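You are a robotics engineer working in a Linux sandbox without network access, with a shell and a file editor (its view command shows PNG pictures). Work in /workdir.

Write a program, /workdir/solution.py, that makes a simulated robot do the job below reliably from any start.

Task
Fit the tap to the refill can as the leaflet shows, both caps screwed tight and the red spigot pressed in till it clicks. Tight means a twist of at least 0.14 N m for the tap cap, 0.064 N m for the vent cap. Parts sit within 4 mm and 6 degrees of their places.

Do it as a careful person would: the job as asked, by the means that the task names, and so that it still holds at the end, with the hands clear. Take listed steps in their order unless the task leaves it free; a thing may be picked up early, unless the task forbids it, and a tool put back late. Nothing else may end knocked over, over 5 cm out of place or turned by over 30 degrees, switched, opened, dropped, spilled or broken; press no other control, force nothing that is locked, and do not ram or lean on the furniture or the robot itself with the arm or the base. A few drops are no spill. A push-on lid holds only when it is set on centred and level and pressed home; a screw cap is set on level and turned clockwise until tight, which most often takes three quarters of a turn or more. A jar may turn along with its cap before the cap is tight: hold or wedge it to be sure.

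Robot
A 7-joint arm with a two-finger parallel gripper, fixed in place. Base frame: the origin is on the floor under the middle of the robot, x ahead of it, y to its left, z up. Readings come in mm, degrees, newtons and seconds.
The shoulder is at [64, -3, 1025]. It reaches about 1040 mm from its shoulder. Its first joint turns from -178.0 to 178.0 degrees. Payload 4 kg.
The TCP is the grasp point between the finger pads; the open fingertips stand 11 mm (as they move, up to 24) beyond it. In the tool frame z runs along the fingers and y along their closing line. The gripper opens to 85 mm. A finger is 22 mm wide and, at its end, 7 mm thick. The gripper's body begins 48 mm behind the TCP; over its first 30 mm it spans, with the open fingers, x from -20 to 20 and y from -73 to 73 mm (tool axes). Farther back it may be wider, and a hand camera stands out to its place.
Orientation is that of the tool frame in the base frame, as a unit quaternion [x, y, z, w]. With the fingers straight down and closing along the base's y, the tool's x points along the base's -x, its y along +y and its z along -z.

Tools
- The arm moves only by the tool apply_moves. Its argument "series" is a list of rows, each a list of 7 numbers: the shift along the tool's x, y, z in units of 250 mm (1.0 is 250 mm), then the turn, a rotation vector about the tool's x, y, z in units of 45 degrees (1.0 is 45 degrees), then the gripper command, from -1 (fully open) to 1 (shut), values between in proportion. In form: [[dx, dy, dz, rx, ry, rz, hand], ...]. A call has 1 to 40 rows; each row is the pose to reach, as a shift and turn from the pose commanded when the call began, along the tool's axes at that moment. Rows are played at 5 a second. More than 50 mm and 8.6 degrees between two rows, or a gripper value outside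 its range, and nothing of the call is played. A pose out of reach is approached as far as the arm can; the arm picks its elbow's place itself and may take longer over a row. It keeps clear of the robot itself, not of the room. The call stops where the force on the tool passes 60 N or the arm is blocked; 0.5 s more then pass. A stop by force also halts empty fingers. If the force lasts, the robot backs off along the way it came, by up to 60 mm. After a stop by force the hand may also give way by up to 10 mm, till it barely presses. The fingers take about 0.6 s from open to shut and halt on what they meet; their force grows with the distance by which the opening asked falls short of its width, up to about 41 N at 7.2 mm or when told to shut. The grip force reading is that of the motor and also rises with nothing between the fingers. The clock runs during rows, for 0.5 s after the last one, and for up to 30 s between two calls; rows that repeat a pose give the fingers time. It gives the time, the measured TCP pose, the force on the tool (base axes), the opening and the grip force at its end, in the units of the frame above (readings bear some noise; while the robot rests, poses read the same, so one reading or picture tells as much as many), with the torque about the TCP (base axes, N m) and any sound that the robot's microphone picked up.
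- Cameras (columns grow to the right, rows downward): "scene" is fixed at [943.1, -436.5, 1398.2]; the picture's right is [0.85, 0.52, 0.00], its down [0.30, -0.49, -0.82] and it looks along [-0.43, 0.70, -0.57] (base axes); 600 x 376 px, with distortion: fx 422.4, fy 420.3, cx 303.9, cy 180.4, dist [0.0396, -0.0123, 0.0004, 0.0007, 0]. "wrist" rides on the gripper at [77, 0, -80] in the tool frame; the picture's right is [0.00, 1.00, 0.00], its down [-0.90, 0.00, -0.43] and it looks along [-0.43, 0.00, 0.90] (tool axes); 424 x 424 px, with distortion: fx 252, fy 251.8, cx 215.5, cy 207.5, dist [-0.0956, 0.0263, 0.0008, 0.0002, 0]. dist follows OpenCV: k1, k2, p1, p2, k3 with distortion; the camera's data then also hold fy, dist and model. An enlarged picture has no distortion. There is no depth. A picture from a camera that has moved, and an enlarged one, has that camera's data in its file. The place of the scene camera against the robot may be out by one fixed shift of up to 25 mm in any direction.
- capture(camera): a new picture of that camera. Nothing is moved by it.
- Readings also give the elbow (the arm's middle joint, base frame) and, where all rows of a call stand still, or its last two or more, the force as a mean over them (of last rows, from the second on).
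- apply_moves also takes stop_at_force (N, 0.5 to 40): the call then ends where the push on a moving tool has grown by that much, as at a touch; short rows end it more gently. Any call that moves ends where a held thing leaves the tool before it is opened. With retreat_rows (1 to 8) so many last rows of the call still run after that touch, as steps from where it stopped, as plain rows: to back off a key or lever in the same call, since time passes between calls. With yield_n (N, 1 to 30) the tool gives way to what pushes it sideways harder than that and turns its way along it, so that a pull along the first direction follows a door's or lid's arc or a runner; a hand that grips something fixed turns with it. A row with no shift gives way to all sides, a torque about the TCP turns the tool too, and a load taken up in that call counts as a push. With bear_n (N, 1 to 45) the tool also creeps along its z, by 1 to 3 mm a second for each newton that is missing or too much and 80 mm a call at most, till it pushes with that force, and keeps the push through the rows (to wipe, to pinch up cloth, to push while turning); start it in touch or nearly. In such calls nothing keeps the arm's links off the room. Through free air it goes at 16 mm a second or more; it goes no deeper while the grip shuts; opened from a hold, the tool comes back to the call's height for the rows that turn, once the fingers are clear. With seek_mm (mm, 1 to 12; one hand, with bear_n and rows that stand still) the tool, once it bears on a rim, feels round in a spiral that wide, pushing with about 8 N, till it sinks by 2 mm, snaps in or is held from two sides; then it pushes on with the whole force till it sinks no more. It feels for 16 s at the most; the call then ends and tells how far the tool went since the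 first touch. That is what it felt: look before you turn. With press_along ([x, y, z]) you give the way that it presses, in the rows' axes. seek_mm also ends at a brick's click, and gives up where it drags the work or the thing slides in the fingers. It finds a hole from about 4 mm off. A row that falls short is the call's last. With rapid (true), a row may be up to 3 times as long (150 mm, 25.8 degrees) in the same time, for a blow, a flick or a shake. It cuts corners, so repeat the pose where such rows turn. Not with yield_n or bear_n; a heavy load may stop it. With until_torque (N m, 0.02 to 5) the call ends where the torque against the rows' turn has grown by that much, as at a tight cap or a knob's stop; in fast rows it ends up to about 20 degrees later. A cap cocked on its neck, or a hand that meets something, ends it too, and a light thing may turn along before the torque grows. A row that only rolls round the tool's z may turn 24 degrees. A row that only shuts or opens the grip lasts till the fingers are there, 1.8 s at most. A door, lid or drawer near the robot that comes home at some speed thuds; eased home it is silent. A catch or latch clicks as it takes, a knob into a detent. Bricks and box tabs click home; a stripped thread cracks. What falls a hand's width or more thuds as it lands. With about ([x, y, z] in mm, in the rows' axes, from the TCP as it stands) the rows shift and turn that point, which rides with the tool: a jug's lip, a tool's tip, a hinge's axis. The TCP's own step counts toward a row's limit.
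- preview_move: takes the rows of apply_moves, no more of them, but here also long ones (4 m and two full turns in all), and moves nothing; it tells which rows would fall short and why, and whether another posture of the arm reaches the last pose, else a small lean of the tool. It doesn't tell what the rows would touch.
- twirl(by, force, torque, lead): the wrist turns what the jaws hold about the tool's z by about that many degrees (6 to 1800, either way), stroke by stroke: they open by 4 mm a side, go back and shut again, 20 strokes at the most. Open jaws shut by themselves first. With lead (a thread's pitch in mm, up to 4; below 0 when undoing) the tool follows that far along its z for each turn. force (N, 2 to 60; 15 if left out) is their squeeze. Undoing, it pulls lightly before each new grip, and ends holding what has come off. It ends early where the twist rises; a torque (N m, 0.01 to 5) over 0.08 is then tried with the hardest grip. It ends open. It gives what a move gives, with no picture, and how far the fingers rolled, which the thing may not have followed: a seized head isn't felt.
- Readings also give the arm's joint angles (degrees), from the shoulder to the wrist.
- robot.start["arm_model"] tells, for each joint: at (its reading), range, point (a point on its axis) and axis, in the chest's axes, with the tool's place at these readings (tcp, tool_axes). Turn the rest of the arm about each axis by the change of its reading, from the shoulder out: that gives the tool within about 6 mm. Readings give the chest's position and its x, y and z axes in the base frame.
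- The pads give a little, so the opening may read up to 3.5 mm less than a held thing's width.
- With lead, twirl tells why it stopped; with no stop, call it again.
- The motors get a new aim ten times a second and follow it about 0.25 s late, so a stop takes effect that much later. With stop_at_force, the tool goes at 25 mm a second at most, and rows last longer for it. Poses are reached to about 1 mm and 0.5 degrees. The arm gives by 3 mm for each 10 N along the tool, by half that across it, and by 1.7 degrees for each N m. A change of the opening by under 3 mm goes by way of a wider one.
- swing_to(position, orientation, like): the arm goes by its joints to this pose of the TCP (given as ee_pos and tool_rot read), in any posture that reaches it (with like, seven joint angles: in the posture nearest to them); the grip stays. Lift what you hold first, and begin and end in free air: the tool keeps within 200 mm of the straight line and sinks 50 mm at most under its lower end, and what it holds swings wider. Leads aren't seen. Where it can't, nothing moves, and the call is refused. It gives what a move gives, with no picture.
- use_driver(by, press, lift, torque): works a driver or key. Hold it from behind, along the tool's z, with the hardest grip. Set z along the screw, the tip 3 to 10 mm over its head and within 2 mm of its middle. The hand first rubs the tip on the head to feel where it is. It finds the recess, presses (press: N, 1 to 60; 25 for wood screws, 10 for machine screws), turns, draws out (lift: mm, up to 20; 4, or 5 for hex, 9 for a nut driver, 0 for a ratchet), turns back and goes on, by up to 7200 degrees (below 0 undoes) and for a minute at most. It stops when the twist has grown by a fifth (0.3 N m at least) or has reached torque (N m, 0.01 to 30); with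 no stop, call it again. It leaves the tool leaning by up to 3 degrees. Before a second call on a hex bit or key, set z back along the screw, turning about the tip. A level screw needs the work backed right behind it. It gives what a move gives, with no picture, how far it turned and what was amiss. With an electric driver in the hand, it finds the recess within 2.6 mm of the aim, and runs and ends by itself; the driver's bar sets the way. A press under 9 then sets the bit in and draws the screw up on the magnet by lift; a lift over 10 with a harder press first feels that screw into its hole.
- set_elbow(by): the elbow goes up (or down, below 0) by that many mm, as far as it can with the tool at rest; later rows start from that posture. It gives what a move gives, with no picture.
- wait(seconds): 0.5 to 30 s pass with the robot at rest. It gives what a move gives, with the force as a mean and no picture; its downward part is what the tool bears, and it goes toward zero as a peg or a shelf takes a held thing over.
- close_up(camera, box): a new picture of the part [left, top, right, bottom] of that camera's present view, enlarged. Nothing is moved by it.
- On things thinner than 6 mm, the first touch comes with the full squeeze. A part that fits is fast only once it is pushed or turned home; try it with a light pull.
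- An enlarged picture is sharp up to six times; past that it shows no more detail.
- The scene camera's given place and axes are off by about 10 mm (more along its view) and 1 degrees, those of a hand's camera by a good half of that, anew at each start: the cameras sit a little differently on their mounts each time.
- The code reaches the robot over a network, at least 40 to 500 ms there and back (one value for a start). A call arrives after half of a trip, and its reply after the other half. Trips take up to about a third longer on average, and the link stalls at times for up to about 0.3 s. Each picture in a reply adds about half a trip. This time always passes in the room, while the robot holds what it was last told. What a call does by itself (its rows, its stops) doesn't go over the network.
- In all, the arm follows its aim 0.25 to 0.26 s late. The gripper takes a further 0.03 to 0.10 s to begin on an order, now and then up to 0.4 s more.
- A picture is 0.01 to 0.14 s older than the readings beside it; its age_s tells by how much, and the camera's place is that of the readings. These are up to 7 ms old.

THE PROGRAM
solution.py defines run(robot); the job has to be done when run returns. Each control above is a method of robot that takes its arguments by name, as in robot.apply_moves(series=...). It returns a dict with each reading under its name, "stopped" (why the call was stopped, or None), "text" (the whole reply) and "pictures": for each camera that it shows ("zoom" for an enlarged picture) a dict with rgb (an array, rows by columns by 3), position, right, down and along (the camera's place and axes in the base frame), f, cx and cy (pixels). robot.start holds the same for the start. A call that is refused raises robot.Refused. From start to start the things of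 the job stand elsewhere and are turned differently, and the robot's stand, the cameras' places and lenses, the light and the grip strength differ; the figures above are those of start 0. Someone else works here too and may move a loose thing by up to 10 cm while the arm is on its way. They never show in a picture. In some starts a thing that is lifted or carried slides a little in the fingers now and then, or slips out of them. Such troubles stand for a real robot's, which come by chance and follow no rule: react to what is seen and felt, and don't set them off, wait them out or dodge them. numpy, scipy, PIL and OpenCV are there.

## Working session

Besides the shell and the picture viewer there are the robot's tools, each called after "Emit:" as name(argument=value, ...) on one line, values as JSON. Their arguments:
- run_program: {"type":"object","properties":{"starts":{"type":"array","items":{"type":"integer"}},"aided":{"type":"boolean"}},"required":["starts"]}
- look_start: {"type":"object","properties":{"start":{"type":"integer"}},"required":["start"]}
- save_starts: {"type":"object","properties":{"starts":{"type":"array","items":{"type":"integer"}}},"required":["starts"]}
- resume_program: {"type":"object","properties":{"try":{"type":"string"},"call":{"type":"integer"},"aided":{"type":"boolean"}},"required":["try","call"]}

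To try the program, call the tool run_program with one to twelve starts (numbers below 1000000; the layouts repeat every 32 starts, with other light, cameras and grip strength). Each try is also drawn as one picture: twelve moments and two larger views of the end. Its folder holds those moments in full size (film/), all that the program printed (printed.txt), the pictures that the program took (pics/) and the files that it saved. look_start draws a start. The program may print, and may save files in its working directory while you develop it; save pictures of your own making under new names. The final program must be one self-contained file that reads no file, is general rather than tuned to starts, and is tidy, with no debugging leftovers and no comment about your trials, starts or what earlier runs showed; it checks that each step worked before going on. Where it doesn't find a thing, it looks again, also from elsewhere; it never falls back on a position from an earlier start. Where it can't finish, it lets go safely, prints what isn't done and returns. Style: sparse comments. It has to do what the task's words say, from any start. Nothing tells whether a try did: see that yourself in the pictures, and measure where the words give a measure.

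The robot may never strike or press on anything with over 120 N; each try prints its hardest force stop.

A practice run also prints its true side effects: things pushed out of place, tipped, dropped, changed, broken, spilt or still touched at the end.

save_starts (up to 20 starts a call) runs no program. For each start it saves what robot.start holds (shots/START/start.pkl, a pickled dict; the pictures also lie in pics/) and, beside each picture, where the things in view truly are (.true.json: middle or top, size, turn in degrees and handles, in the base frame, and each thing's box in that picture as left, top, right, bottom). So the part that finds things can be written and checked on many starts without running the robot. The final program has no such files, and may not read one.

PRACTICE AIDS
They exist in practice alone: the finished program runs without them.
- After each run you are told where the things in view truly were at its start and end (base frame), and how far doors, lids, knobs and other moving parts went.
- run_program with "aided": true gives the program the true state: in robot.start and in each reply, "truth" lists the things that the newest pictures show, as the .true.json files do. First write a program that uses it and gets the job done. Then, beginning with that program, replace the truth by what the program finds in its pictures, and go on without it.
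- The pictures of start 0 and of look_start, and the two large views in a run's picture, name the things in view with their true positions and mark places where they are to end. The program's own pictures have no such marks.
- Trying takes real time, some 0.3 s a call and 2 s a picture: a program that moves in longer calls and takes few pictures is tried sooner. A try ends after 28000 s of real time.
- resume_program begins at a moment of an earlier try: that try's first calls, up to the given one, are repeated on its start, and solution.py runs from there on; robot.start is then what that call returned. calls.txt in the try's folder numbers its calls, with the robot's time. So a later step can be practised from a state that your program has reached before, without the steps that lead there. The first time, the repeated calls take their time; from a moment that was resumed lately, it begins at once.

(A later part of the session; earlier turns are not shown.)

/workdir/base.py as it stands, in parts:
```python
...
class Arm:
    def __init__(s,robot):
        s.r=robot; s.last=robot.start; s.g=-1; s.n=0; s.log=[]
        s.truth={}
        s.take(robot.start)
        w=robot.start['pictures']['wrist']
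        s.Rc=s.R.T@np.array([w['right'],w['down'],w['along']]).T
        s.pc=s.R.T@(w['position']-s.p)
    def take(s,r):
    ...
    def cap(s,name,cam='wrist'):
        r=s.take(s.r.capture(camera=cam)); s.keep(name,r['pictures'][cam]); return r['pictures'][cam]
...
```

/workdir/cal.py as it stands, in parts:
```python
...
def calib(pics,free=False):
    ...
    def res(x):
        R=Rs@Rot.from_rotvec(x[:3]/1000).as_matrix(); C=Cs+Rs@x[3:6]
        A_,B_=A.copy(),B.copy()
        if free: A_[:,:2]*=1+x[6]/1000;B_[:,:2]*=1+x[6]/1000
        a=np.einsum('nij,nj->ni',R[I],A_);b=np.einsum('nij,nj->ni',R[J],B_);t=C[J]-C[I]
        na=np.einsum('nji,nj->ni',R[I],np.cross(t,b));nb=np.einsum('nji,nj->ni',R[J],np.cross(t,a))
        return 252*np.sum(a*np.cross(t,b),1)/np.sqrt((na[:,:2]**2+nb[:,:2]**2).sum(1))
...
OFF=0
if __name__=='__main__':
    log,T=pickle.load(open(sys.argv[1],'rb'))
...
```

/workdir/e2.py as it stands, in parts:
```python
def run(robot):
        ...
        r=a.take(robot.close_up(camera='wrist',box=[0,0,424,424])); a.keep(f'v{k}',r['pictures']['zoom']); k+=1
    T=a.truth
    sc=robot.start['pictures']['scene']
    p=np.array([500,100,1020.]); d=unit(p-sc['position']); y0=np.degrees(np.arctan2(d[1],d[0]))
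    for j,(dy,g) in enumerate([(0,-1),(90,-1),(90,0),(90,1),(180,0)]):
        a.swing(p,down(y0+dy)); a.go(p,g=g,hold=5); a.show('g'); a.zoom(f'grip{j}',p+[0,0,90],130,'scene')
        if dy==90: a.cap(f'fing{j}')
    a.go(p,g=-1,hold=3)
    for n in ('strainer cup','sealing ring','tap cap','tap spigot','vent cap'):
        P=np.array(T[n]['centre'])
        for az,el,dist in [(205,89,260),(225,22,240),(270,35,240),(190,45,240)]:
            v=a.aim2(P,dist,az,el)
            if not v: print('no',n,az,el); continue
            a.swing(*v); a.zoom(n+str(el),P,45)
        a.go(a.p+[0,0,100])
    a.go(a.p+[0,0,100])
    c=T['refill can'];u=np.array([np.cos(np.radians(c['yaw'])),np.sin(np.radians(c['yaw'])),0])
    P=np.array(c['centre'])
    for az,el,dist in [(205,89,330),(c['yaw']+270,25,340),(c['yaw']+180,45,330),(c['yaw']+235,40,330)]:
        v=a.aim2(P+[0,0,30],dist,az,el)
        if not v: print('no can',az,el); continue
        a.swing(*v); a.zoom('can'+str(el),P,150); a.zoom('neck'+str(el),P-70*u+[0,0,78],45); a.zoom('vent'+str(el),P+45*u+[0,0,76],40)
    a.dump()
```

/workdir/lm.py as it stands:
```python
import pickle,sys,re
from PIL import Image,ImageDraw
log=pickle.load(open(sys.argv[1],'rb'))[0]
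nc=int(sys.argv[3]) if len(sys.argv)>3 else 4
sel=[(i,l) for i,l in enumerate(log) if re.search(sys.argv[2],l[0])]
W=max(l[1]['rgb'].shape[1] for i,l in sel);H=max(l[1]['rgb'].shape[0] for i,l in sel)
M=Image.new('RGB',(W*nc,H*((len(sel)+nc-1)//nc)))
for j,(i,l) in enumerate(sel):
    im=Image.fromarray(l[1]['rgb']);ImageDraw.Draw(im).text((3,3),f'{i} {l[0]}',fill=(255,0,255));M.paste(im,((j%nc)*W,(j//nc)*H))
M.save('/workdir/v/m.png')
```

View /workdir/v/m1.png

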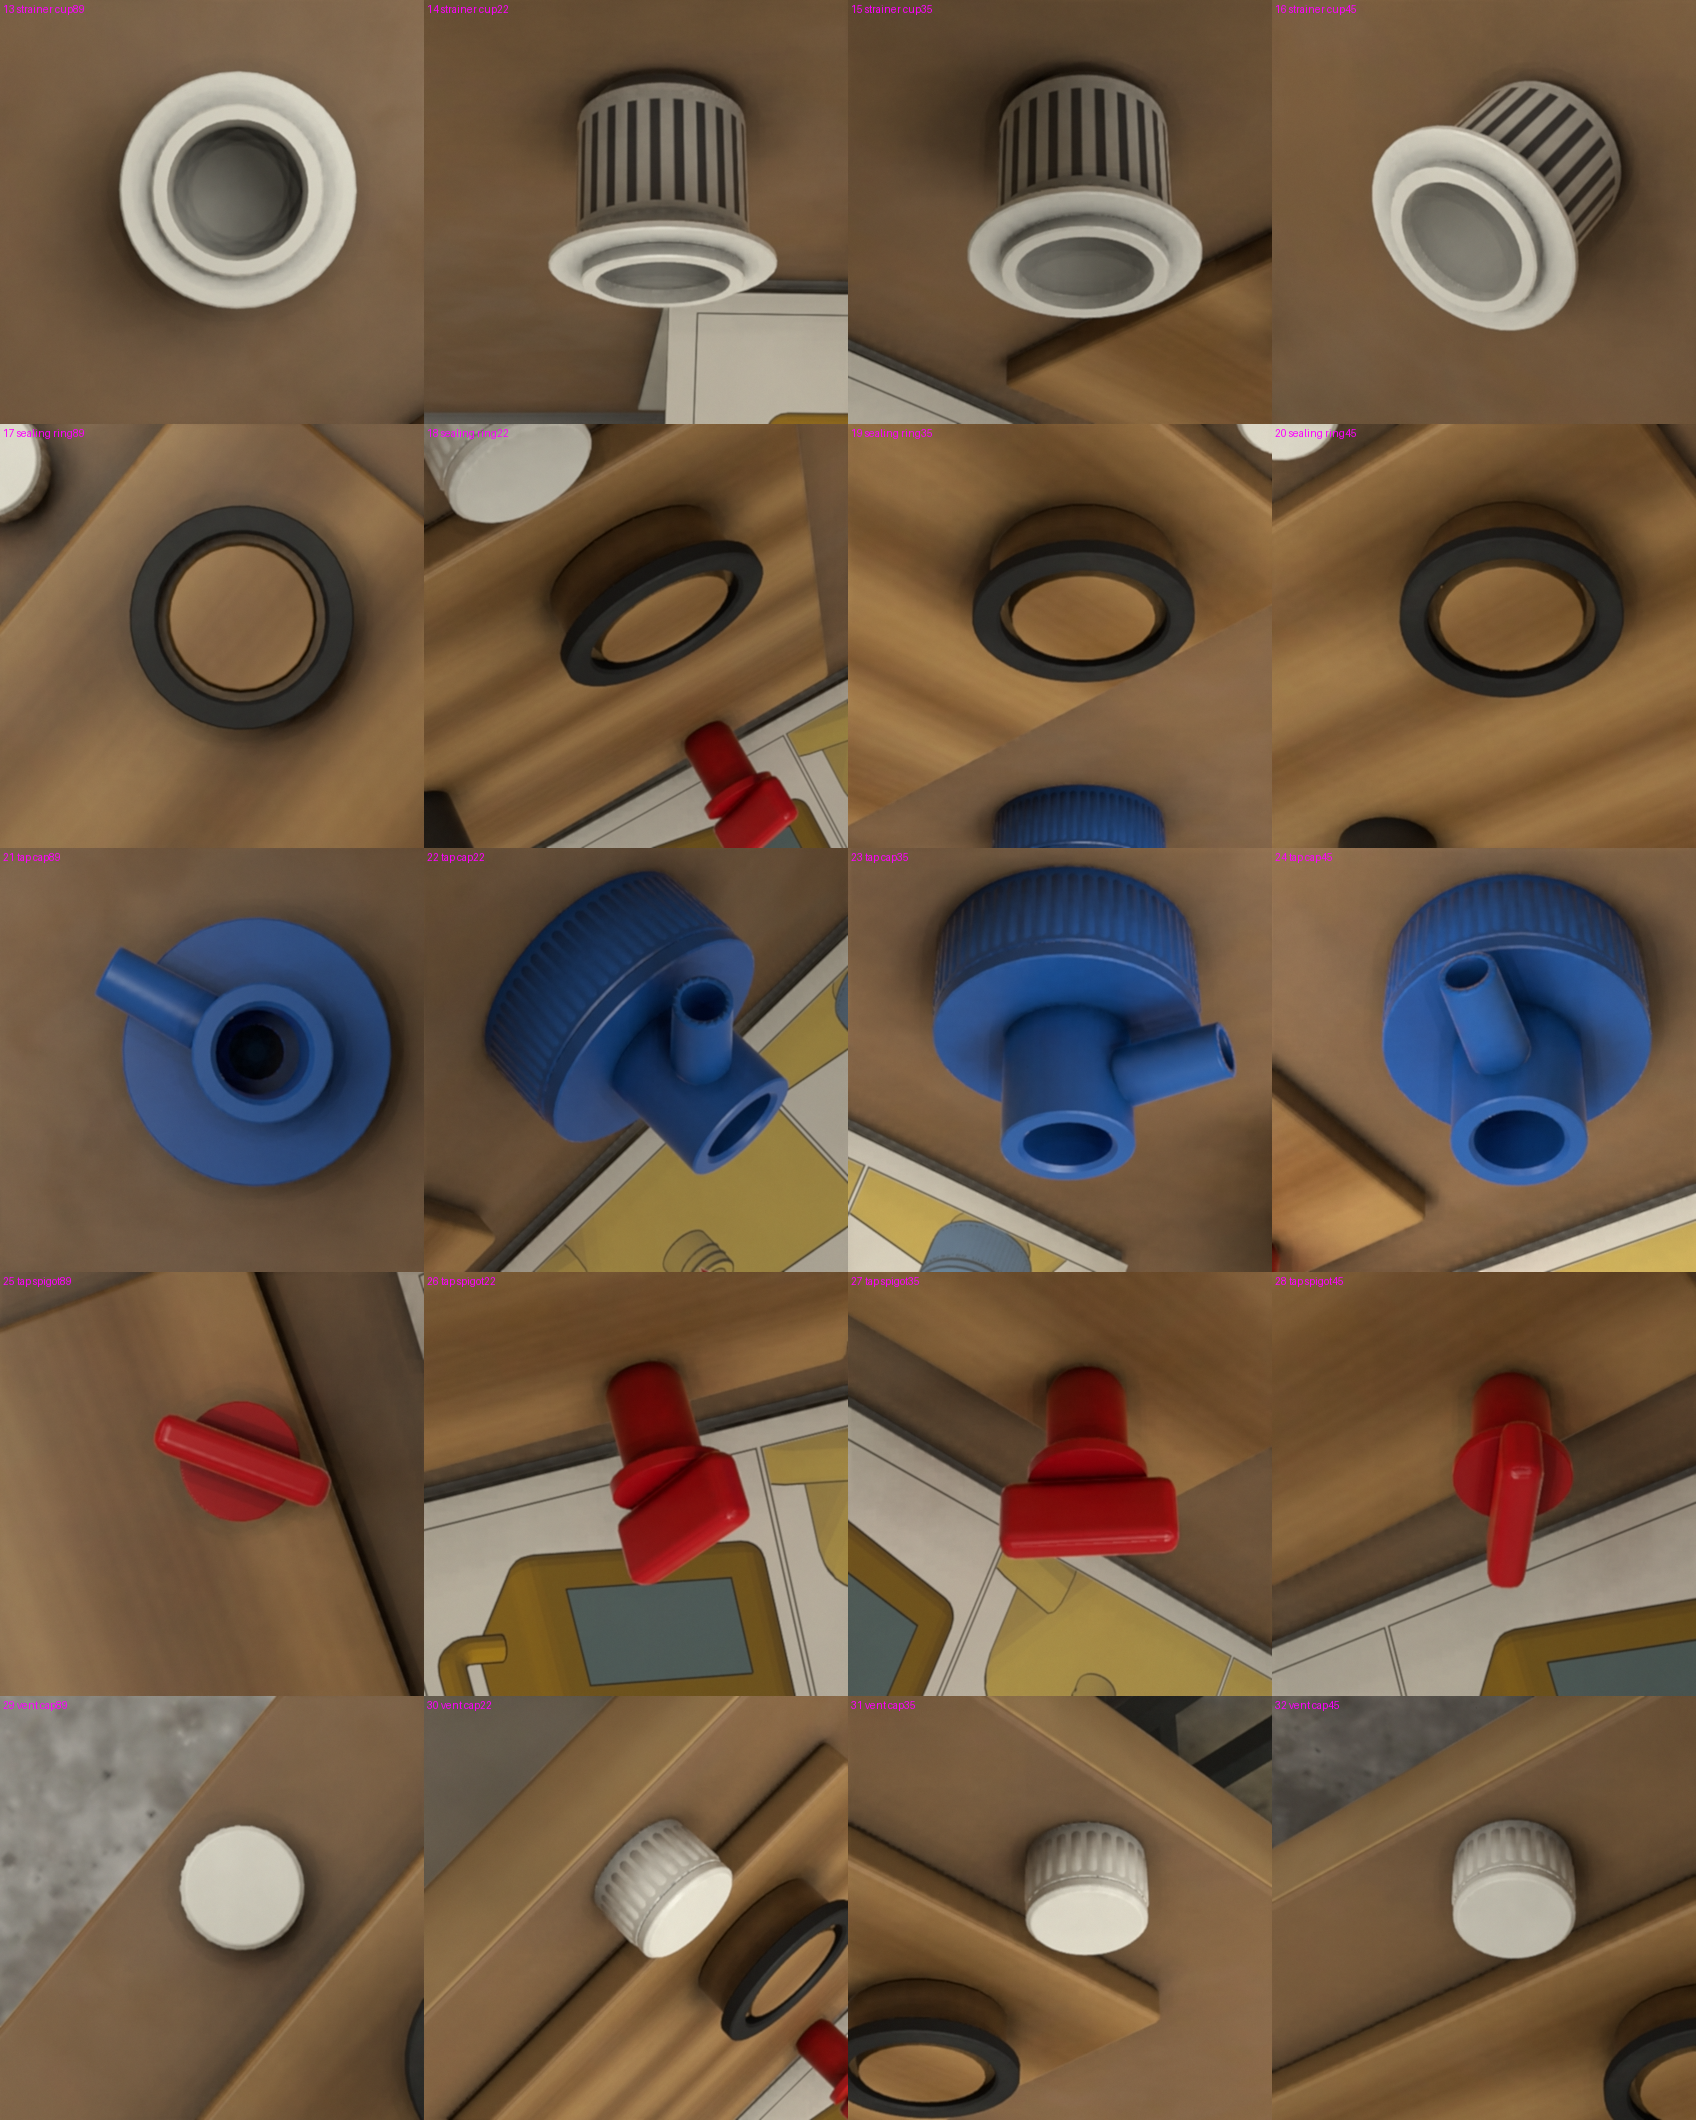

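View /workdir/v/m.png

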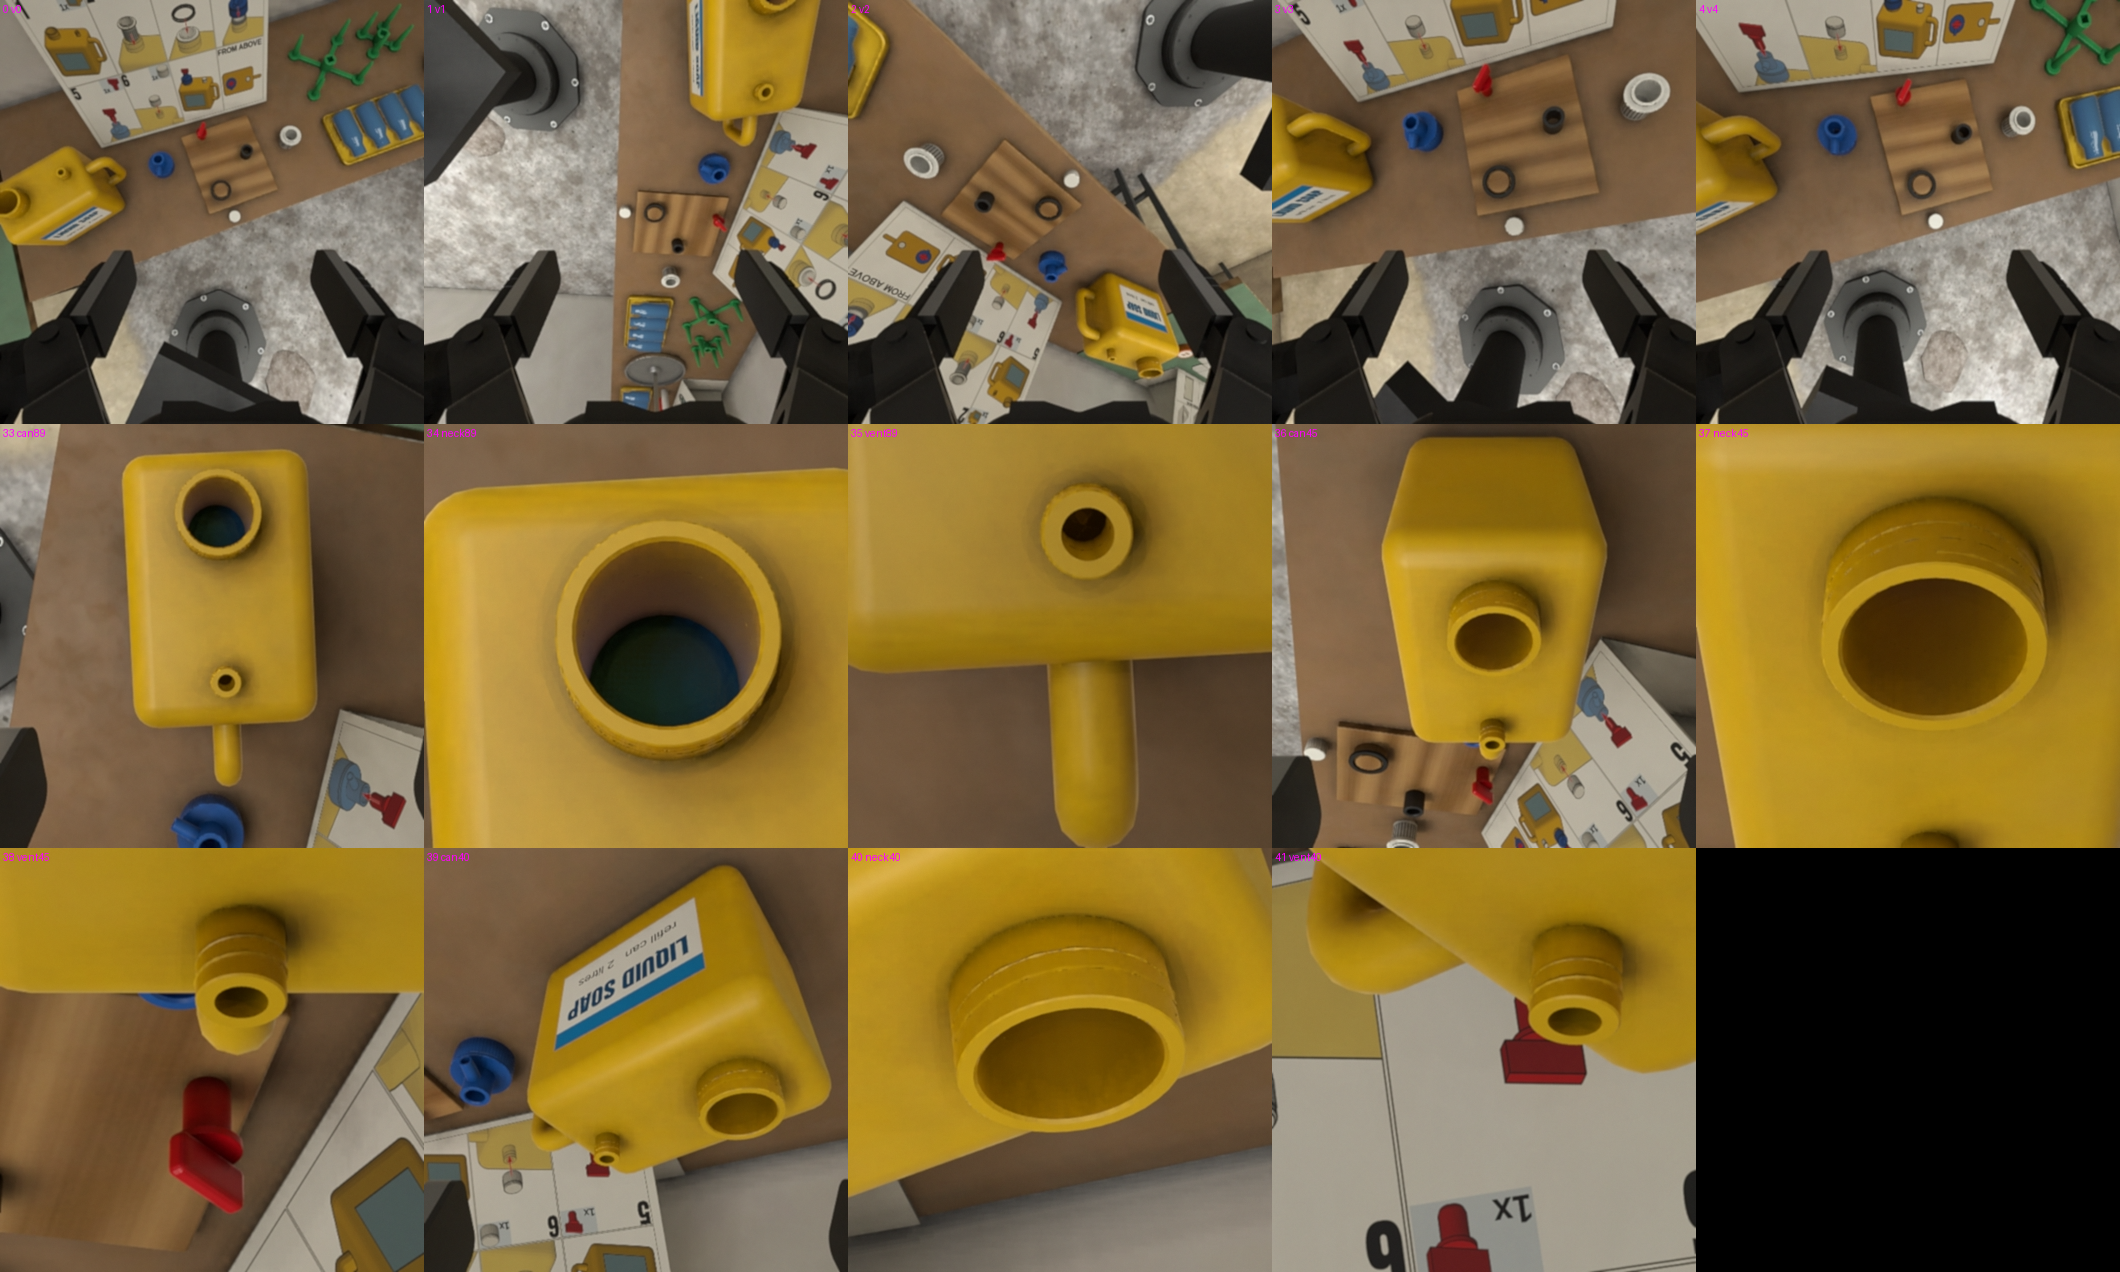

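```bash
cd /workdir; mkdir -p src
cat > src/10_vision.py <<'E'
"""Fits the tap to the refill can: strainer, sealing ring, tap cap, spigot, vent cap."""
import itertools

import cv2
import numpy as np
from scipy.optimize import least_squares
from scipy.spatial import ConvexHull
from scipy.spatial.transform import Rotation as Rot

X, Y, Z = np.eye(3)


class Trouble(Exception):
    """A step that cannot be finished."""


# ---------------------------------------------------------------- geometry

def unit(v):
    return v / np.linalg.norm(v)


def turn(axis, degrees):
    return Rot.from_rotvec(unit(axis) * degrees, degrees=True).as_matrix()


def angle(a, b):
    return np.degrees(np.arctan2(np.linalg.norm(np.cross(a, b)), a @ b))


def heading(v):
    return np.degrees(np.arctan2(v[1], v[0]))


def wrap(degrees, period=360):
    return (degrees + period / 2) % period - period / 2


def shortest_turn(a, b):
    axis = np.cross(a, b)
    if np.linalg.norm(axis) < 1e-8:
        axis = np.cross(a, X if abs(a[0]) < 0.9 else Y)
    return turn(axis, angle(a, b))


class Pose:
    def __init__(self, p=(0, 0, 0), R=np.eye(3)):
        self.p, self.R = np.array(p, float), np.array(R, float)

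    def __call__(self, points):
        return np.asarray(points, float) @ self.R.T + self.p

    def __matmul__(self, other):
        return Pose(self(other.p), self.R @ other.R)

    def local(self, points):
        return (np.asarray(points, float) - self.p) @ self.R

    def inv(self):
        return Pose(-self.p @ self.R, self.R.T)

    def shifted(self, by):
        return Pose(self.p + by, self.R)

    def turned(self, R, about=None):
        about = self.p if about is None else about
        return Pose(about + R @ (self.p - about), R @ self.R)

    @property
    def axis(self):
        return self.R[:, 2]

    @property
    def tilt(self):
        return angle(self.axis, Z)

    @property
    def yaw(self):
        return heading(shortest_turn(self.axis, Z) @ self.R[:, 0])


def circle(r, z, x=0.0, n=48):
    a = np.arange(n) * 2 * np.pi / n
    return np.c_[x + r * np.cos(a), r * np.sin(a), np.full(n, float(z))]


def lathe(*profile, x=0.0):
    return np.vstack([circle(r, z, x) for r, z in profile])


def rounded(corners, r):
    ball = np.vstack([circle(np.cos(e), np.sin(e), n=16) for e in np.radians(np.arange(-90, 91, 22.5))])
    return (np.array(corners, float)[:, None] + r * ball).reshape(-1, 3)


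def box(xs, ys, zs):
    return np.array(list(itertools.product(xs, ys, zs)), float)


class Solid:
    """A convex body."""

    def __init__(self, points):
        hull = ConvexHull(points)
        self.keep = hull.vertices
        self.points = points[hull.vertices]
        self.planes = np.unique(hull.equations.round(5), axis=0)

    def entry(self, eye, points):
        """How far before each point the ray from the eye enters the body; nan where it misses."""
        rays = points - eye
        length = np.linalg.norm(rays, axis=1)
        slope = (rays / length[:, None]) @ self.planes[:, :3].T
        slope[np.abs(slope) < 1e-9] = 1e-9
        t = -(self.planes[:, :3] @ eye + self.planes[:, 3]) / slope
        enter = np.where(slope < 0, t, -np.inf).max(1)
        leave = np.where(slope > 0, t, np.inf).min(1)
        return np.where((enter < leave - 0.3) & (leave > 0), length - enter, np.nan)


class Model:
    """A thing made of convex bodies, with the rims that show as edges on it."""

    def __init__(self, colour, bodies, rims=()):
        self.colour = colour
        self.solids = [Solid(b) for b in bodies]
        self.rims = list(rims)
        self.points = np.vstack([s.points for s in self.solids])
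        self.radius = np.ptp(self.points, axis=0).max() / 2
        self.middle = Z * (self.points[:, 2].min() + self.points[:, 2].max()) / 2

    def outlines(self, pose, view):
        for solid in self.solids:
            uv = view.project(pose(solid.points))
            order = cv2.convexHull(uv.astype(np.float32), returnPoints=False)[:, 0]
            yield solid.points[order], uv[order]

    def mask(self, pose, view):
        mask = np.zeros(view.rgb.shape[:2], np.uint8)
        for _, uv in self.outlines(pose, view):
            cv2.fillConvexPoly(mask, np.round(np.clip(uv, -9000, 9000) * 8).astype(np.int32), 1, shift=3)
        return mask > 0

    def edges(self, pose, view, spacing, rims):
        """Visible edge samples: model points, outward picture normals, and whether on the silhouette."""
        loops = list(self.outlines(pose, view))
        if rims:
            loops += [(rim, view.project(pose(rim))) for rim in self.rims]
        points, normals, owner = [], [], []
        for k, (loop, uv) in enumerate(loops):
            step = np.roll(uv, -1, 0) - uv
            length = np.linalg.norm(step, axis=1) + 1e-9
            run = np.r_[0, np.cumsum(length)]
            at = np.arange(0, run[-1], max(spacing, run[-1] / 150))
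            i = np.searchsorted(run, at, "right") - 1
            t = ((at - run[i]) / length[i])[:, None]
            points.append(loop[i] * (1 - t) + loop[(i + 1) % len(loop)] * t)
            normals.append(step[i] @ [[0, -1], [1, 0]] / length[i, None])
            owner.append(np.full(len(i), k))
        points, normals, owner = np.vstack(points), np.vstack(normals), np.concatenate(owner)
        eye = pose.local(view.pose.p)
        hidden, outer = np.zeros(len(points), bool), owner < len(self.solids)
        for k, solid in enumerate(self.solids):
            depth = np.where(owner == k, np.nan, solid.entry(eye, points))
            hidden |= depth > 0.6
            outer &= np.isnan(depth)
        keep = ~hidden if rims else outer
        return points[keep], normals[keep], outer[keep]


# ---------------------------------------------------------------- pictures

def ramp(value, low, high):
    return np.clip((value - low) / (high - low), 0, 1)


class View:
    """A pinhole picture with its camera's pose; blind marks pixels that tell nothing."""

    def __init__(self, picture, mount=Pose()):
        self.rgb, self.f = picture["rgb"], picture["f"]
        self.centre = np.array([picture["cx"], picture["cy"]]) - 0.5
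        axes = np.array([picture["right"], picture["down"], picture["along"]]).T
        self.given = Pose(picture["position"], Rot.from_matrix(axes).as_matrix())
        self.pose = self.given @ mount
        self.smooth = cv2.GaussianBlur(self.rgb.astype(np.float32), (0, 0), 0.9)
        self.blind = np.zeros(self.rgb.shape[:2], bool)
        self.balance = np.ones(3, np.float32)
        self.shades = {}

    def project(self, points):
        v = self.pose.local(points)
        return self.f * v[..., :2] / np.maximum(v[..., 2:], 1.0) + self.centre

    def rays(self, uv):
        uv = np.asarray(uv, float)
        return np.concatenate([(uv - self.centre) / self.f, np.ones_like(uv[..., :1])], -1)

    def scale(self, point):
        """Pixels for each mm at that point."""
        return self.f / max(self.pose.local(point)[2], 20.0)

    def sample(self, image, uv, outside=0.0):
        uv = np.asarray(uv, np.float32)
        return cv2.remap(image, uv[..., 0], uv[..., 1], cv2.INTER_LINEAR,
                         borderMode=cv2.BORDER_CONSTANT, borderValue=(outside,) * 3)

    def sees(self, uv):
        return self.sample(self.blind.astype(np.float32), uv, 1.0) < 0.01

    def shade(self, colour):
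        """How much each pixel looks like that colour, 0 to 1."""
        if colour not in self.shades:
            r, g, b = np.moveaxis(self.smooth * self.balance + 4, 2, 0)
            grey = ramp(b / r, 0.66, 0.80) * ramp(r / b, 0.66, 0.8) * ramp(r / g, 0.75, 0.88)
            self.shades[colour] = {
                "blue": lambda: ramp(b / r, 1.2, 1.7) * ramp(b / g, 1.15, 1.4),
                "red": lambda: ramp(r / np.maximum(g, b), 1.8, 2.5),
                "yellow": lambda: ramp(b / g, 0.52, 0.40) * ramp(g / r, 0.55, 0.66) * ramp(g / r, 1.1, 0.98),
                "green": lambda: ramp(g / r, 1.3, 1.7) * ramp(g / b, 1.1, 1.3),
                "white": lambda: grey * ramp(g, 25, 50),
                "black": lambda: ramp(b / r, 0.62, 0.78) * ramp(np.maximum(r, b), 105, 80),
            }[colour]().astype(np.float32)
        return self.shades[colour]


def match(model, pose, view, reach, by_colour):
    """Finds, for each edge sample, how far along its normal the picture shows that edge."""
    scale = view.scale(pose(model.middle))
    points, normals, outer = model.edges(pose, view, 14 if by_colour else 7, not by_colour)
    if not len(points):
        return None
    uv = view.project(pose(points))
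    half = max(reach * scale, 2.5)
    n = int(min(np.ceil(half), 14))
    offsets = np.arange(-n - 1, n + 2) * half / n
    lines = uv[:, None] + normals[:, None] * offsets[:, None]
    seen = view.sees(lines).all(1)
    if by_colour:
        odds = view.sample(view.shade(model.colour), lines) - 0.5
        gain = np.cumsum(odds, 1) - odds / 2
        value = gain[:, 1:-1] - 0.08 * np.abs(np.arange(-n, n + 1))
        best = value.argmax(1)
        strength = np.where(best == 2 * n, 0.15, np.where(best == 0, 0.4, 1.0))
        shift = offsets[1:-1][best]
    else:
        along = normals[:, None] @ [[0, 1], [-1, 0]]
        colours = sum(view.sample(view.smooth, lines + along * k) for k in (-2, 0, 2)) / 3
        slope = np.linalg.norm(np.gradient(np.sqrt(colours + 8), axis=1), axis=2) * n / half
        inner = slope[:, 1:-1]
        peak = (inner >= slope[:, :-2]) & (inner >= slope[:, 2:])
        best = (np.sqrt(inner) * peak * np.exp(-(offsets[1:-1] / half) ** 2)).argmax(1)
        rows = np.arange(len(best))
        a, b, c = (slope[rows, best + k] for k in range(3))
        shift = offsets[1:-1][best] + np.clip((a - c) / (2 * np.minimum(a - 2 * b + c, -1e-6)), -1, 1) * half / n
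        strength = ramp(b, 0.04, 0.25) * peak[rows, best]
    return dict(view=view, points=points[seen], normals=normals[seen], outer=outer[seen], scale=scale,
                target=(uv + normals * shift[:, None])[seen], miss=shift[seen] / scale, strength=strength[seen])


ANY, UPRIGHT, SLIDE = np.eye(6), np.eye(6)[[0, 1, 2, 5]], np.eye(6)[:3]
COARSE = [(r, True) for r in (12, 12, 12, 8, 8, 6, 6, 4, 4, 3)]
FINE = [(r, False) for r in (2.5, 2, 1.5, 1, 1, 0.7, 0.7)]


def fit(model, pose, views, stages, free=ANY):
    """Moves the pose, along the free rows of shift and turn, till its edges lie on the pictures' edges."""
    for reach, by_colour in stages:
        found = [m for m in (match(model, pose, v, reach, by_colour) for v in views) if m and len(m["miss"])]
        if not found:
            break
        middle, slopes = pose(model.middle), []
        for m in found:
            view, world = m["view"], pose(m["points"])
            v = view.pose.local(world)
            pull = np.c_[m["normals"], -(m["normals"] * v[:, :2]).sum(1) / v[:, 2]] * view.f / v[:, 2:]
            pull = pull @ view.pose.R.T / m["scale"]
            slopes.append(np.c_[pull, np.cross(world - middle, pull) / model.radius] @ free.T)
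        J = np.vstack(slopes)
        miss, strength = (np.concatenate([m[k] for m in found]) for k in ("miss", "strength"))
        step = np.zeros(len(free))
        for width in (1.0, 0.5, 0.25):
            weight = strength / (1 + ((miss - J @ step) / (width * reach)) ** 2)
            step = np.linalg.solve(J.T @ (J * weight[:, None]) + 0.15 * np.eye(len(free)), J.T @ (weight * miss))
        step = step @ free
        pose = pose.turned(Rot.from_rotvec(step[3:] / model.radius).as_matrix(), middle).shifted(step[:3])
    return pose


def support(model, pose, views):
    """The share of the model's silhouette that the pictures bear out, 0 to 1."""
    hits = []
    for view in views:
        m = match(model, pose, view, 1.2, False)
        if m:
            near = np.abs(m["miss"]) < max(0.45, 1.0 / m["scale"])
            hits.append((near * ramp(m["strength"], 0, 0.4))[m["outer"]])
    hits = np.concatenate(hits) if hits else []
    return float(np.mean(hits)) if len(hits) >= 10 else 0.0


def calibrate(views):
    """The hand camera's true place against its given one, from features seen in several pictures."""
    sift = cv2.SIFT_create(contrastThreshold=0.02, enable_precise_upscale=True)
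    features = [sift.detectAndCompute(cv2.cvtColor(v.rgb, cv2.COLOR_RGB2GRAY), (~v.blind).astype(np.uint8))
                for v in views]
    pairs = []
    for i, j in itertools.combinations(range(len(views)), 2):
        (ka, da), (kb, db) = features[i], features[j]
        if len(ka) > 1 and len(kb) > 1:
            pairs += [(i, j, *views[i].rays(ka[m.queryIdx].pt), *views[j].rays(kb[m.trainIdx].pt))
                      for m, second in cv2.BFMatcher().knnMatch(da, db, k=2) if m.distance < 0.7 * second.distance]
    if len(pairs) < 200:
        return None
    pairs = np.array(pairs)
    i, j, a, b = pairs[:, 0].astype(int), pairs[:, 1].astype(int), pairs[:, 2:5], pairs[:, 5:]
    axes, eyes = np.array([v.given.R for v in views]), np.array([v.given.p for v in views])
    f = np.array([v.f for v in views])

    def mount(x):
        return Pose(x[:3], Rot.from_rotvec(x[3:] / 1000).as_matrix())

    def misfit(x):
        R, eye = axes @ mount(x).R, eyes + axes @ x[:3]
        ra, rb, base = np.einsum("nij,nj->ni", R[i], a), np.einsum("nij,nj->ni", R[j], b), eye[j] - eye[i]
        la = np.einsum("nji,nj->ni", R[i], np.cross(base, rb))[:, :2] / f[i, None]
        lb = np.einsum("nji,nj->ni", R[j], np.cross(base, ra))[:, :2] / f[j, None]
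        return (ra * np.cross(base, rb)).sum(1) / np.sqrt((la ** 2 + lb ** 2).sum(1) + 1e-9)

    x = np.zeros(6)
    for width in (3, 1, 0.3):
        result = least_squares(misfit, x, loss="cauchy", f_scale=width)
        x = result.x
    good = np.abs(misfit(x)) < 1
    print("CAL", len(good), good.sum(), x.round(2), (np.sqrt(np.diag(np.linalg.inv(result.jac.T @ result.jac))) * misfit(x)[good].std()).round(2))
    return mount(x) if good.sum() > 150 else None
E
cat > dims.py <<'E'
import pickle,sys,time
exec(open('src/10_vision.py').read())
from PIL import Image
np.set_printoptions(precision=2,suppress=True,linewidth=200)
def B_strainer(d): return [lathe((d['rb'],0),(d['r'],d['zc']),(d['r'],d['zf'])),lathe((d['rf'],d['zf']),(d['rf'],d['zt'])),lathe((d['rc'],d['zt']),(d['rc'],d['h']))],[circle(d['rf'],d['zt']),circle(d['rc'],d['h']),circle(d['ri'],d['h'])]
def B_ring(d): return [lathe((d['r'],0),(d['r'],d['h']))],[circle(d['ri'],d['h'])]
def spout(d): return lathe((d['rs'],d['rt']-1),(d['rs'],d['ls']))@turn(X,90).T+Z*d['zs']
def B_cap(d): return [lathe((d['r'],0),(d['r'],d['zb']-d['c']),(d['r']-d['c'],d['zb'])),lathe((d['rt'],d['zb']),(d['rt'],d['h'])),spout(d)],[circle(d['ri'],d['h'])]
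def B_spigot(d):
    c=d['c'];return [lathe((d['rb'],0),(d['r'],d['zc']),(d['r'],d['zf'])),lathe((d['rf'],d['zf']),(d['rf'],d['zt'])),rounded(box((c-d['l'],d['l']-c),(c-d['w'],d['w']-c),(d['zw']+c,d['h']-c)),c)],[]
def B_vent(d): return [lathe((d['r'],0),(d['r'],d['h']-d['c']),(d['r']-d['c'],d['h']))],[]
def B_can(d):
    c=d['c'];hx=d['hx'];rh=d['rh']
    return [rounded(box((d['x0']+c,d['x1']-c),(c-d['w'],d['w']-c),(c,d['zb']-c)),c),lathe((d['rn'],d['zb']),(d['rn'],d['h'])),lathe((d['rv'],d['zb']),(d['rv'],d['hv']),x=d['xv']),
      rounded([(d['x1'],0,d['h0']),(hx-d['hc'],0,d['h0']),(hx,0,d['h0']+d['hc']),(hx,0,d['h1']-d['hc']),(hx-d['hc'],0,d['h1']),(d['x1'],0,d['h1'])],rh)],[circle(d['rn'],d['h']),circle(d['ri'],d['h']),circle(d['rv'],d['hv'],d['xv']),circle(d['rvi'],d['hv'],d['xv'])]
D={'strainer cup':('white',B_strainer,dict(rb=14,r=18,zc=4,zf=35,rf=23.5,zt=37,rc=16.5,h=41,ri=13.8)),
'sealing ring':('black',B_ring,dict(r=23.5,h=4,ri=18)),
'tap cap':('blue',B_cap,dict(r=28.3,zb=24,c=.6,rt=13,h=50,ri=9,rs=5.5,ls=34,zs=37)),
'tap spigot':('red',B_spigot,dict(rb=7,r=8.5,zc=2,zf=22,rf=12.5,zt=25,l=18,w=4,zw=25,h=42,c=2)),
'vent cap':('white',B_vent,dict(r=12.5,h=17,c=1)),
'refill can':('yellow',B_can,dict(x0=-38,x1=134,w=56,zb=147,c=12,rn=24,h=167,ri=20,xv=110,rv=8.5,hv=163,rvi=5,hx=170,rh=8,h0=45,h1=120,hc=10))}
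def overlay(model,pose,v):
    im=v.rgb.copy(); P,n,o=model.edges(pose,v,5,True)
    for (x,y),q in zip(v.project(pose(P)),o):
        if 0<=x<im.shape[1]-1 and 0<=y<im.shape[0]-1: im[int(round(y)),int(round(x))]=(0,255,0) if q else (255,0,255); im[int(round(y)),int(round(x))-1]=(0,255,0) if q else (255,0,255)
    return im
def montage(ims,nc,name='v/m.png'):
    H,W=ims[0].shape[:2];M=Image.new('RGB',(W*nc,H*((len(ims)+nc-1)//nc)))
    for j,i in enumerate(ims): M.paste(Image.fromarray(i),((j%nc)*W,(j//nc)*H))
    M.save(name)
def undist(p):
    if 'dist' not in p: return p
    K=np.array([[p['f'],0,p['cx']-.5],[0,p['fy'],p['cy']-.5],[0,0,1]]);K2=K.copy();K2[1,1]=p['f']
    return dict(p,rgb=cv2.undistort(p['rgb'],K,np.array(p['dist']),None,K2))
def load(path):
    log,T=pickle.load(open(path,'rb'))
    vs=[View(undist(l[1])) for l in log if l[0][0]=='v' and l[0][1].isdigit()]
    for v in vs: v.blind[245:,:140]=True;v.blind[245:,295:]=True;v.blind[390:]=True
    m=calibrate(vs+[View(l[1]) for l in log if l[0].startswith('can')])
    return log,T,m
if __name__=='__main__':
    data=[load(p) for p in ('runs/005_start9/log.pkl','runs/004_start13/log.pkl')]
    ims=[]
    for name in sys.argv[1:]:
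        col,B,d=D[name]; sets=[]
        model=Model(col,*B(d))
        for log,T,m in data:
            vs=[View(l[1],m) for l in log if (l[0].startswith(name) if name!='refill can' else l[0][:3]=='can' or l[0][:4] in('neck','vent') and l[0][4].isdigit())]
            t=T[name];pose=Pose([*t['centre'][:2],t['foot_top_z'][0]],turn(Z,t['yaw']))
            if name=='refill can': pose=pose@Pose([-70,0,0])
            t0=time.time();pose=fit(model,pose,vs,COARSE+FINE,UPRIGHT);sets.append([pose,vs,t]);print(time.time()-t0)
        keys=list(d);x0=np.array([d[k] for k in keys],float)
        for reach in (3,2.5,2,1.5,1.2,1,.8,.7,.7):
            b,r=B(d);model=Model(col,b,r);allv=np.vstack(b+r)
            from scipy.spatial import cKDTree
            dv=[]
            for k in keys:
                b2,r2=B({**d,k:d[k]+.01});dv.append((np.vstack(b2+r2)-allv)/.01)
            dv=np.array(dv);tree=cKDTree(allv);Js=[];ms=[];ws=[]
            for si,(pose,vs,t) in enumerate(sets):
                for v in vs:
                    m=match(model,pose,v,reach,False)
                    if not m or not len(m['miss']): continue
                    w=pose(m['points']);c=v.pose.local(w)
                    pull=np.c_[m["normals"], -(m["normals"]*c[:,:2]).sum(1)/c[:,2]]*v.f/c[:,2:]@v.pose.R.T/m['scale']
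                    Jp=np.zeros((len(w),4*len(sets)));Jp[:,4*si:4*si+4]=np.c_[pull,np.cross(w-pose.p,pull)[:,2]/20]
                    Js.append(np.c_[np.einsum('knj,nj->nk',dv[:,tree.query(m['points'])[1]],pull@pose.R),Jp]);ms.append(m['miss']);ws.append(m['strength']*min(1,m['scale']/3))
            J=np.vstack(Js);ms=np.concatenate(ms);ws=np.concatenate(ws);st=np.zeros(J.shape[1]);n=len(keys)
            reg=np.r_[np.full(n,.5),np.full(4*len(sets),.05)];reg[keys.index('h')]=1e4
            for wd in (1,.5,.25):
                w=ws/(1+((ms-J@st)/(wd*reach))**2);st=np.linalg.solve(J.T@(J*w[:,None])+np.diag(reg),J.T@(w*ms))
            d={k:d[k]+st[i] for i,k in enumerate(keys)}
            for si,s in enumerate(sets): q=st[n+4*si:][:4];s[0]=s[0].turned(turn(Z,np.degrees(q[3]/20))).shifted(q[:3])
        model=Model(col,*B(d));print(name,{k:round(float(v),2) for k,v in d.items()},np.median(abs(ms)))
        for pose,vs,t in sets:
            p2=fit(model,pose,vs,FINE);print('  ',pose.p,round(pose.yaw,1),t['centre'],t['foot_top_z'],t['yaw'],'free',p2.p,round(p2.tilt,2),round(support(model,pose,vs),2))
        ims+=[overlay(model,sets[0][0],v) for v in (sets[0][1][1:] if name!='refill can' else sets[0][1])]
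    montage(ims,3 if len(ims)<10 else 5)
E
python3 dims.py 'strainer cup' 'sealing ring' 'tap cap' 'tap spigot' 'vent cap'
```

```text
CAL 1610 1357 [-2.92  2.43  5.88 -6.46 -5.63  3.35] [0.11 0.12 0.24 0.15 0.17 0.37]
CAL 3677 3263 [-2.63 -1.63 -1.62 -9.2   1.28  0.3 ] [0.09 0.09 0.24 0.11 0.14 0.19]
0.18616437911987305
0.09614825248718262
strainer cup {'rb': 10.24, 'r': 17.23, 'zc': 3.65, 'zf': 36.35, 'rf': 23.39, 'zt': 37.65, 'rc': 16.62, 'h': 41.0, 'ri': 13.68} 0.08574188687054561
   [712.45 146.93 739.52] 99.7 [712.0, 146.0, 761.0] [740.0, 781.0] 73.0 free [712.5  147.09 739.52] 0.27 0.97
   [419.73 188.47 740.18] -151.5 [418.0, 190.0, 761.0] [740.0, 781.0] -153.0 free [419.86 188.55 740.17] 0.25 0.98
0.09874105453491211
0.05580425262451172
sealing ring {'r': 23.18, 'h': 3.99, 'ri': 17.4} 0.13722954430078593
   [532.38 239.18 761.1 ] -34.2 [532.0, 238.0, 764.0] [762.0, 766.0] -45.0 free [532.38 239.18 761.22] 0.93 0.81
   [519.33 112.66 761.96] -73.5 [518.0, 114.0, 764.0] [762.0, 766.0] -53.0 free [519.33 112.62 762.16] 1.03 1.0
0.18101906776428223
0.11574888229370117
tap cap {'r': 27.73, 'zb': 23.84, 'c': -0.76, 'rt': 13.4, 'h': 49.99, 'ri': 8.83, 'rs': 5.74, 'ls': 34.05, 'zs': 37.4} 0.1736912668191169
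   [532.52 391.62 739.23] -63.3 [529.0, 389.0, 765.0] [740.0, 790.0] -64.0 free [532.47 391.7  739.24] 0.17 0.91
   [652.12 181.29 751.79] -147.5 [649.0, 186.0, 775.0] [750.0, 800.0] -147.0 free [652.2  181.27 751.85] 0.22 0.88
0.14213824272155762
0.07389116287231445
tap spigot {'rb': 6.72, 'r': 8.34, 'zc': 2.85, 'zf': 23.31, 'rf': 12.42, 'zt': 25.92, 'l': 17.46, 'w': 3.6, 'zw': 26.83, 'h': 42.0, 'c': 2.21} 0.11702714554126117
   [635.65 335.44 749.16] 4.2 [636.0, 334.0, 771.0] [750.0, 792.0] 4.0 free [635.6  335.38 749.16] 0.17 0.98
   [633.62  21.12 741.07] 29.6 [633.0, 22.0, 761.0] [740.0, 782.0] 30.0 free [633.67  21.02 741.57] 0.54 0.96
0.07935118675231934
0.04525637626647949
vent cap {'r': 12.55, 'h': 17.0, 'c': 1.61} 0.07588537239751367
   [493.41 187.23 740.18] -120.7 [493.0, 186.0, 748.0] [740.0, 757.0] -129.0 free [493.67 187.34 740.2 ] 1.69 0.97
   [473.45 240.59 741.24] 22.7 [472.0, 242.0, 748.0] [740.0, 757.0] 25.0 free [473.54 240.89 741.04] 1.18 1.0
```

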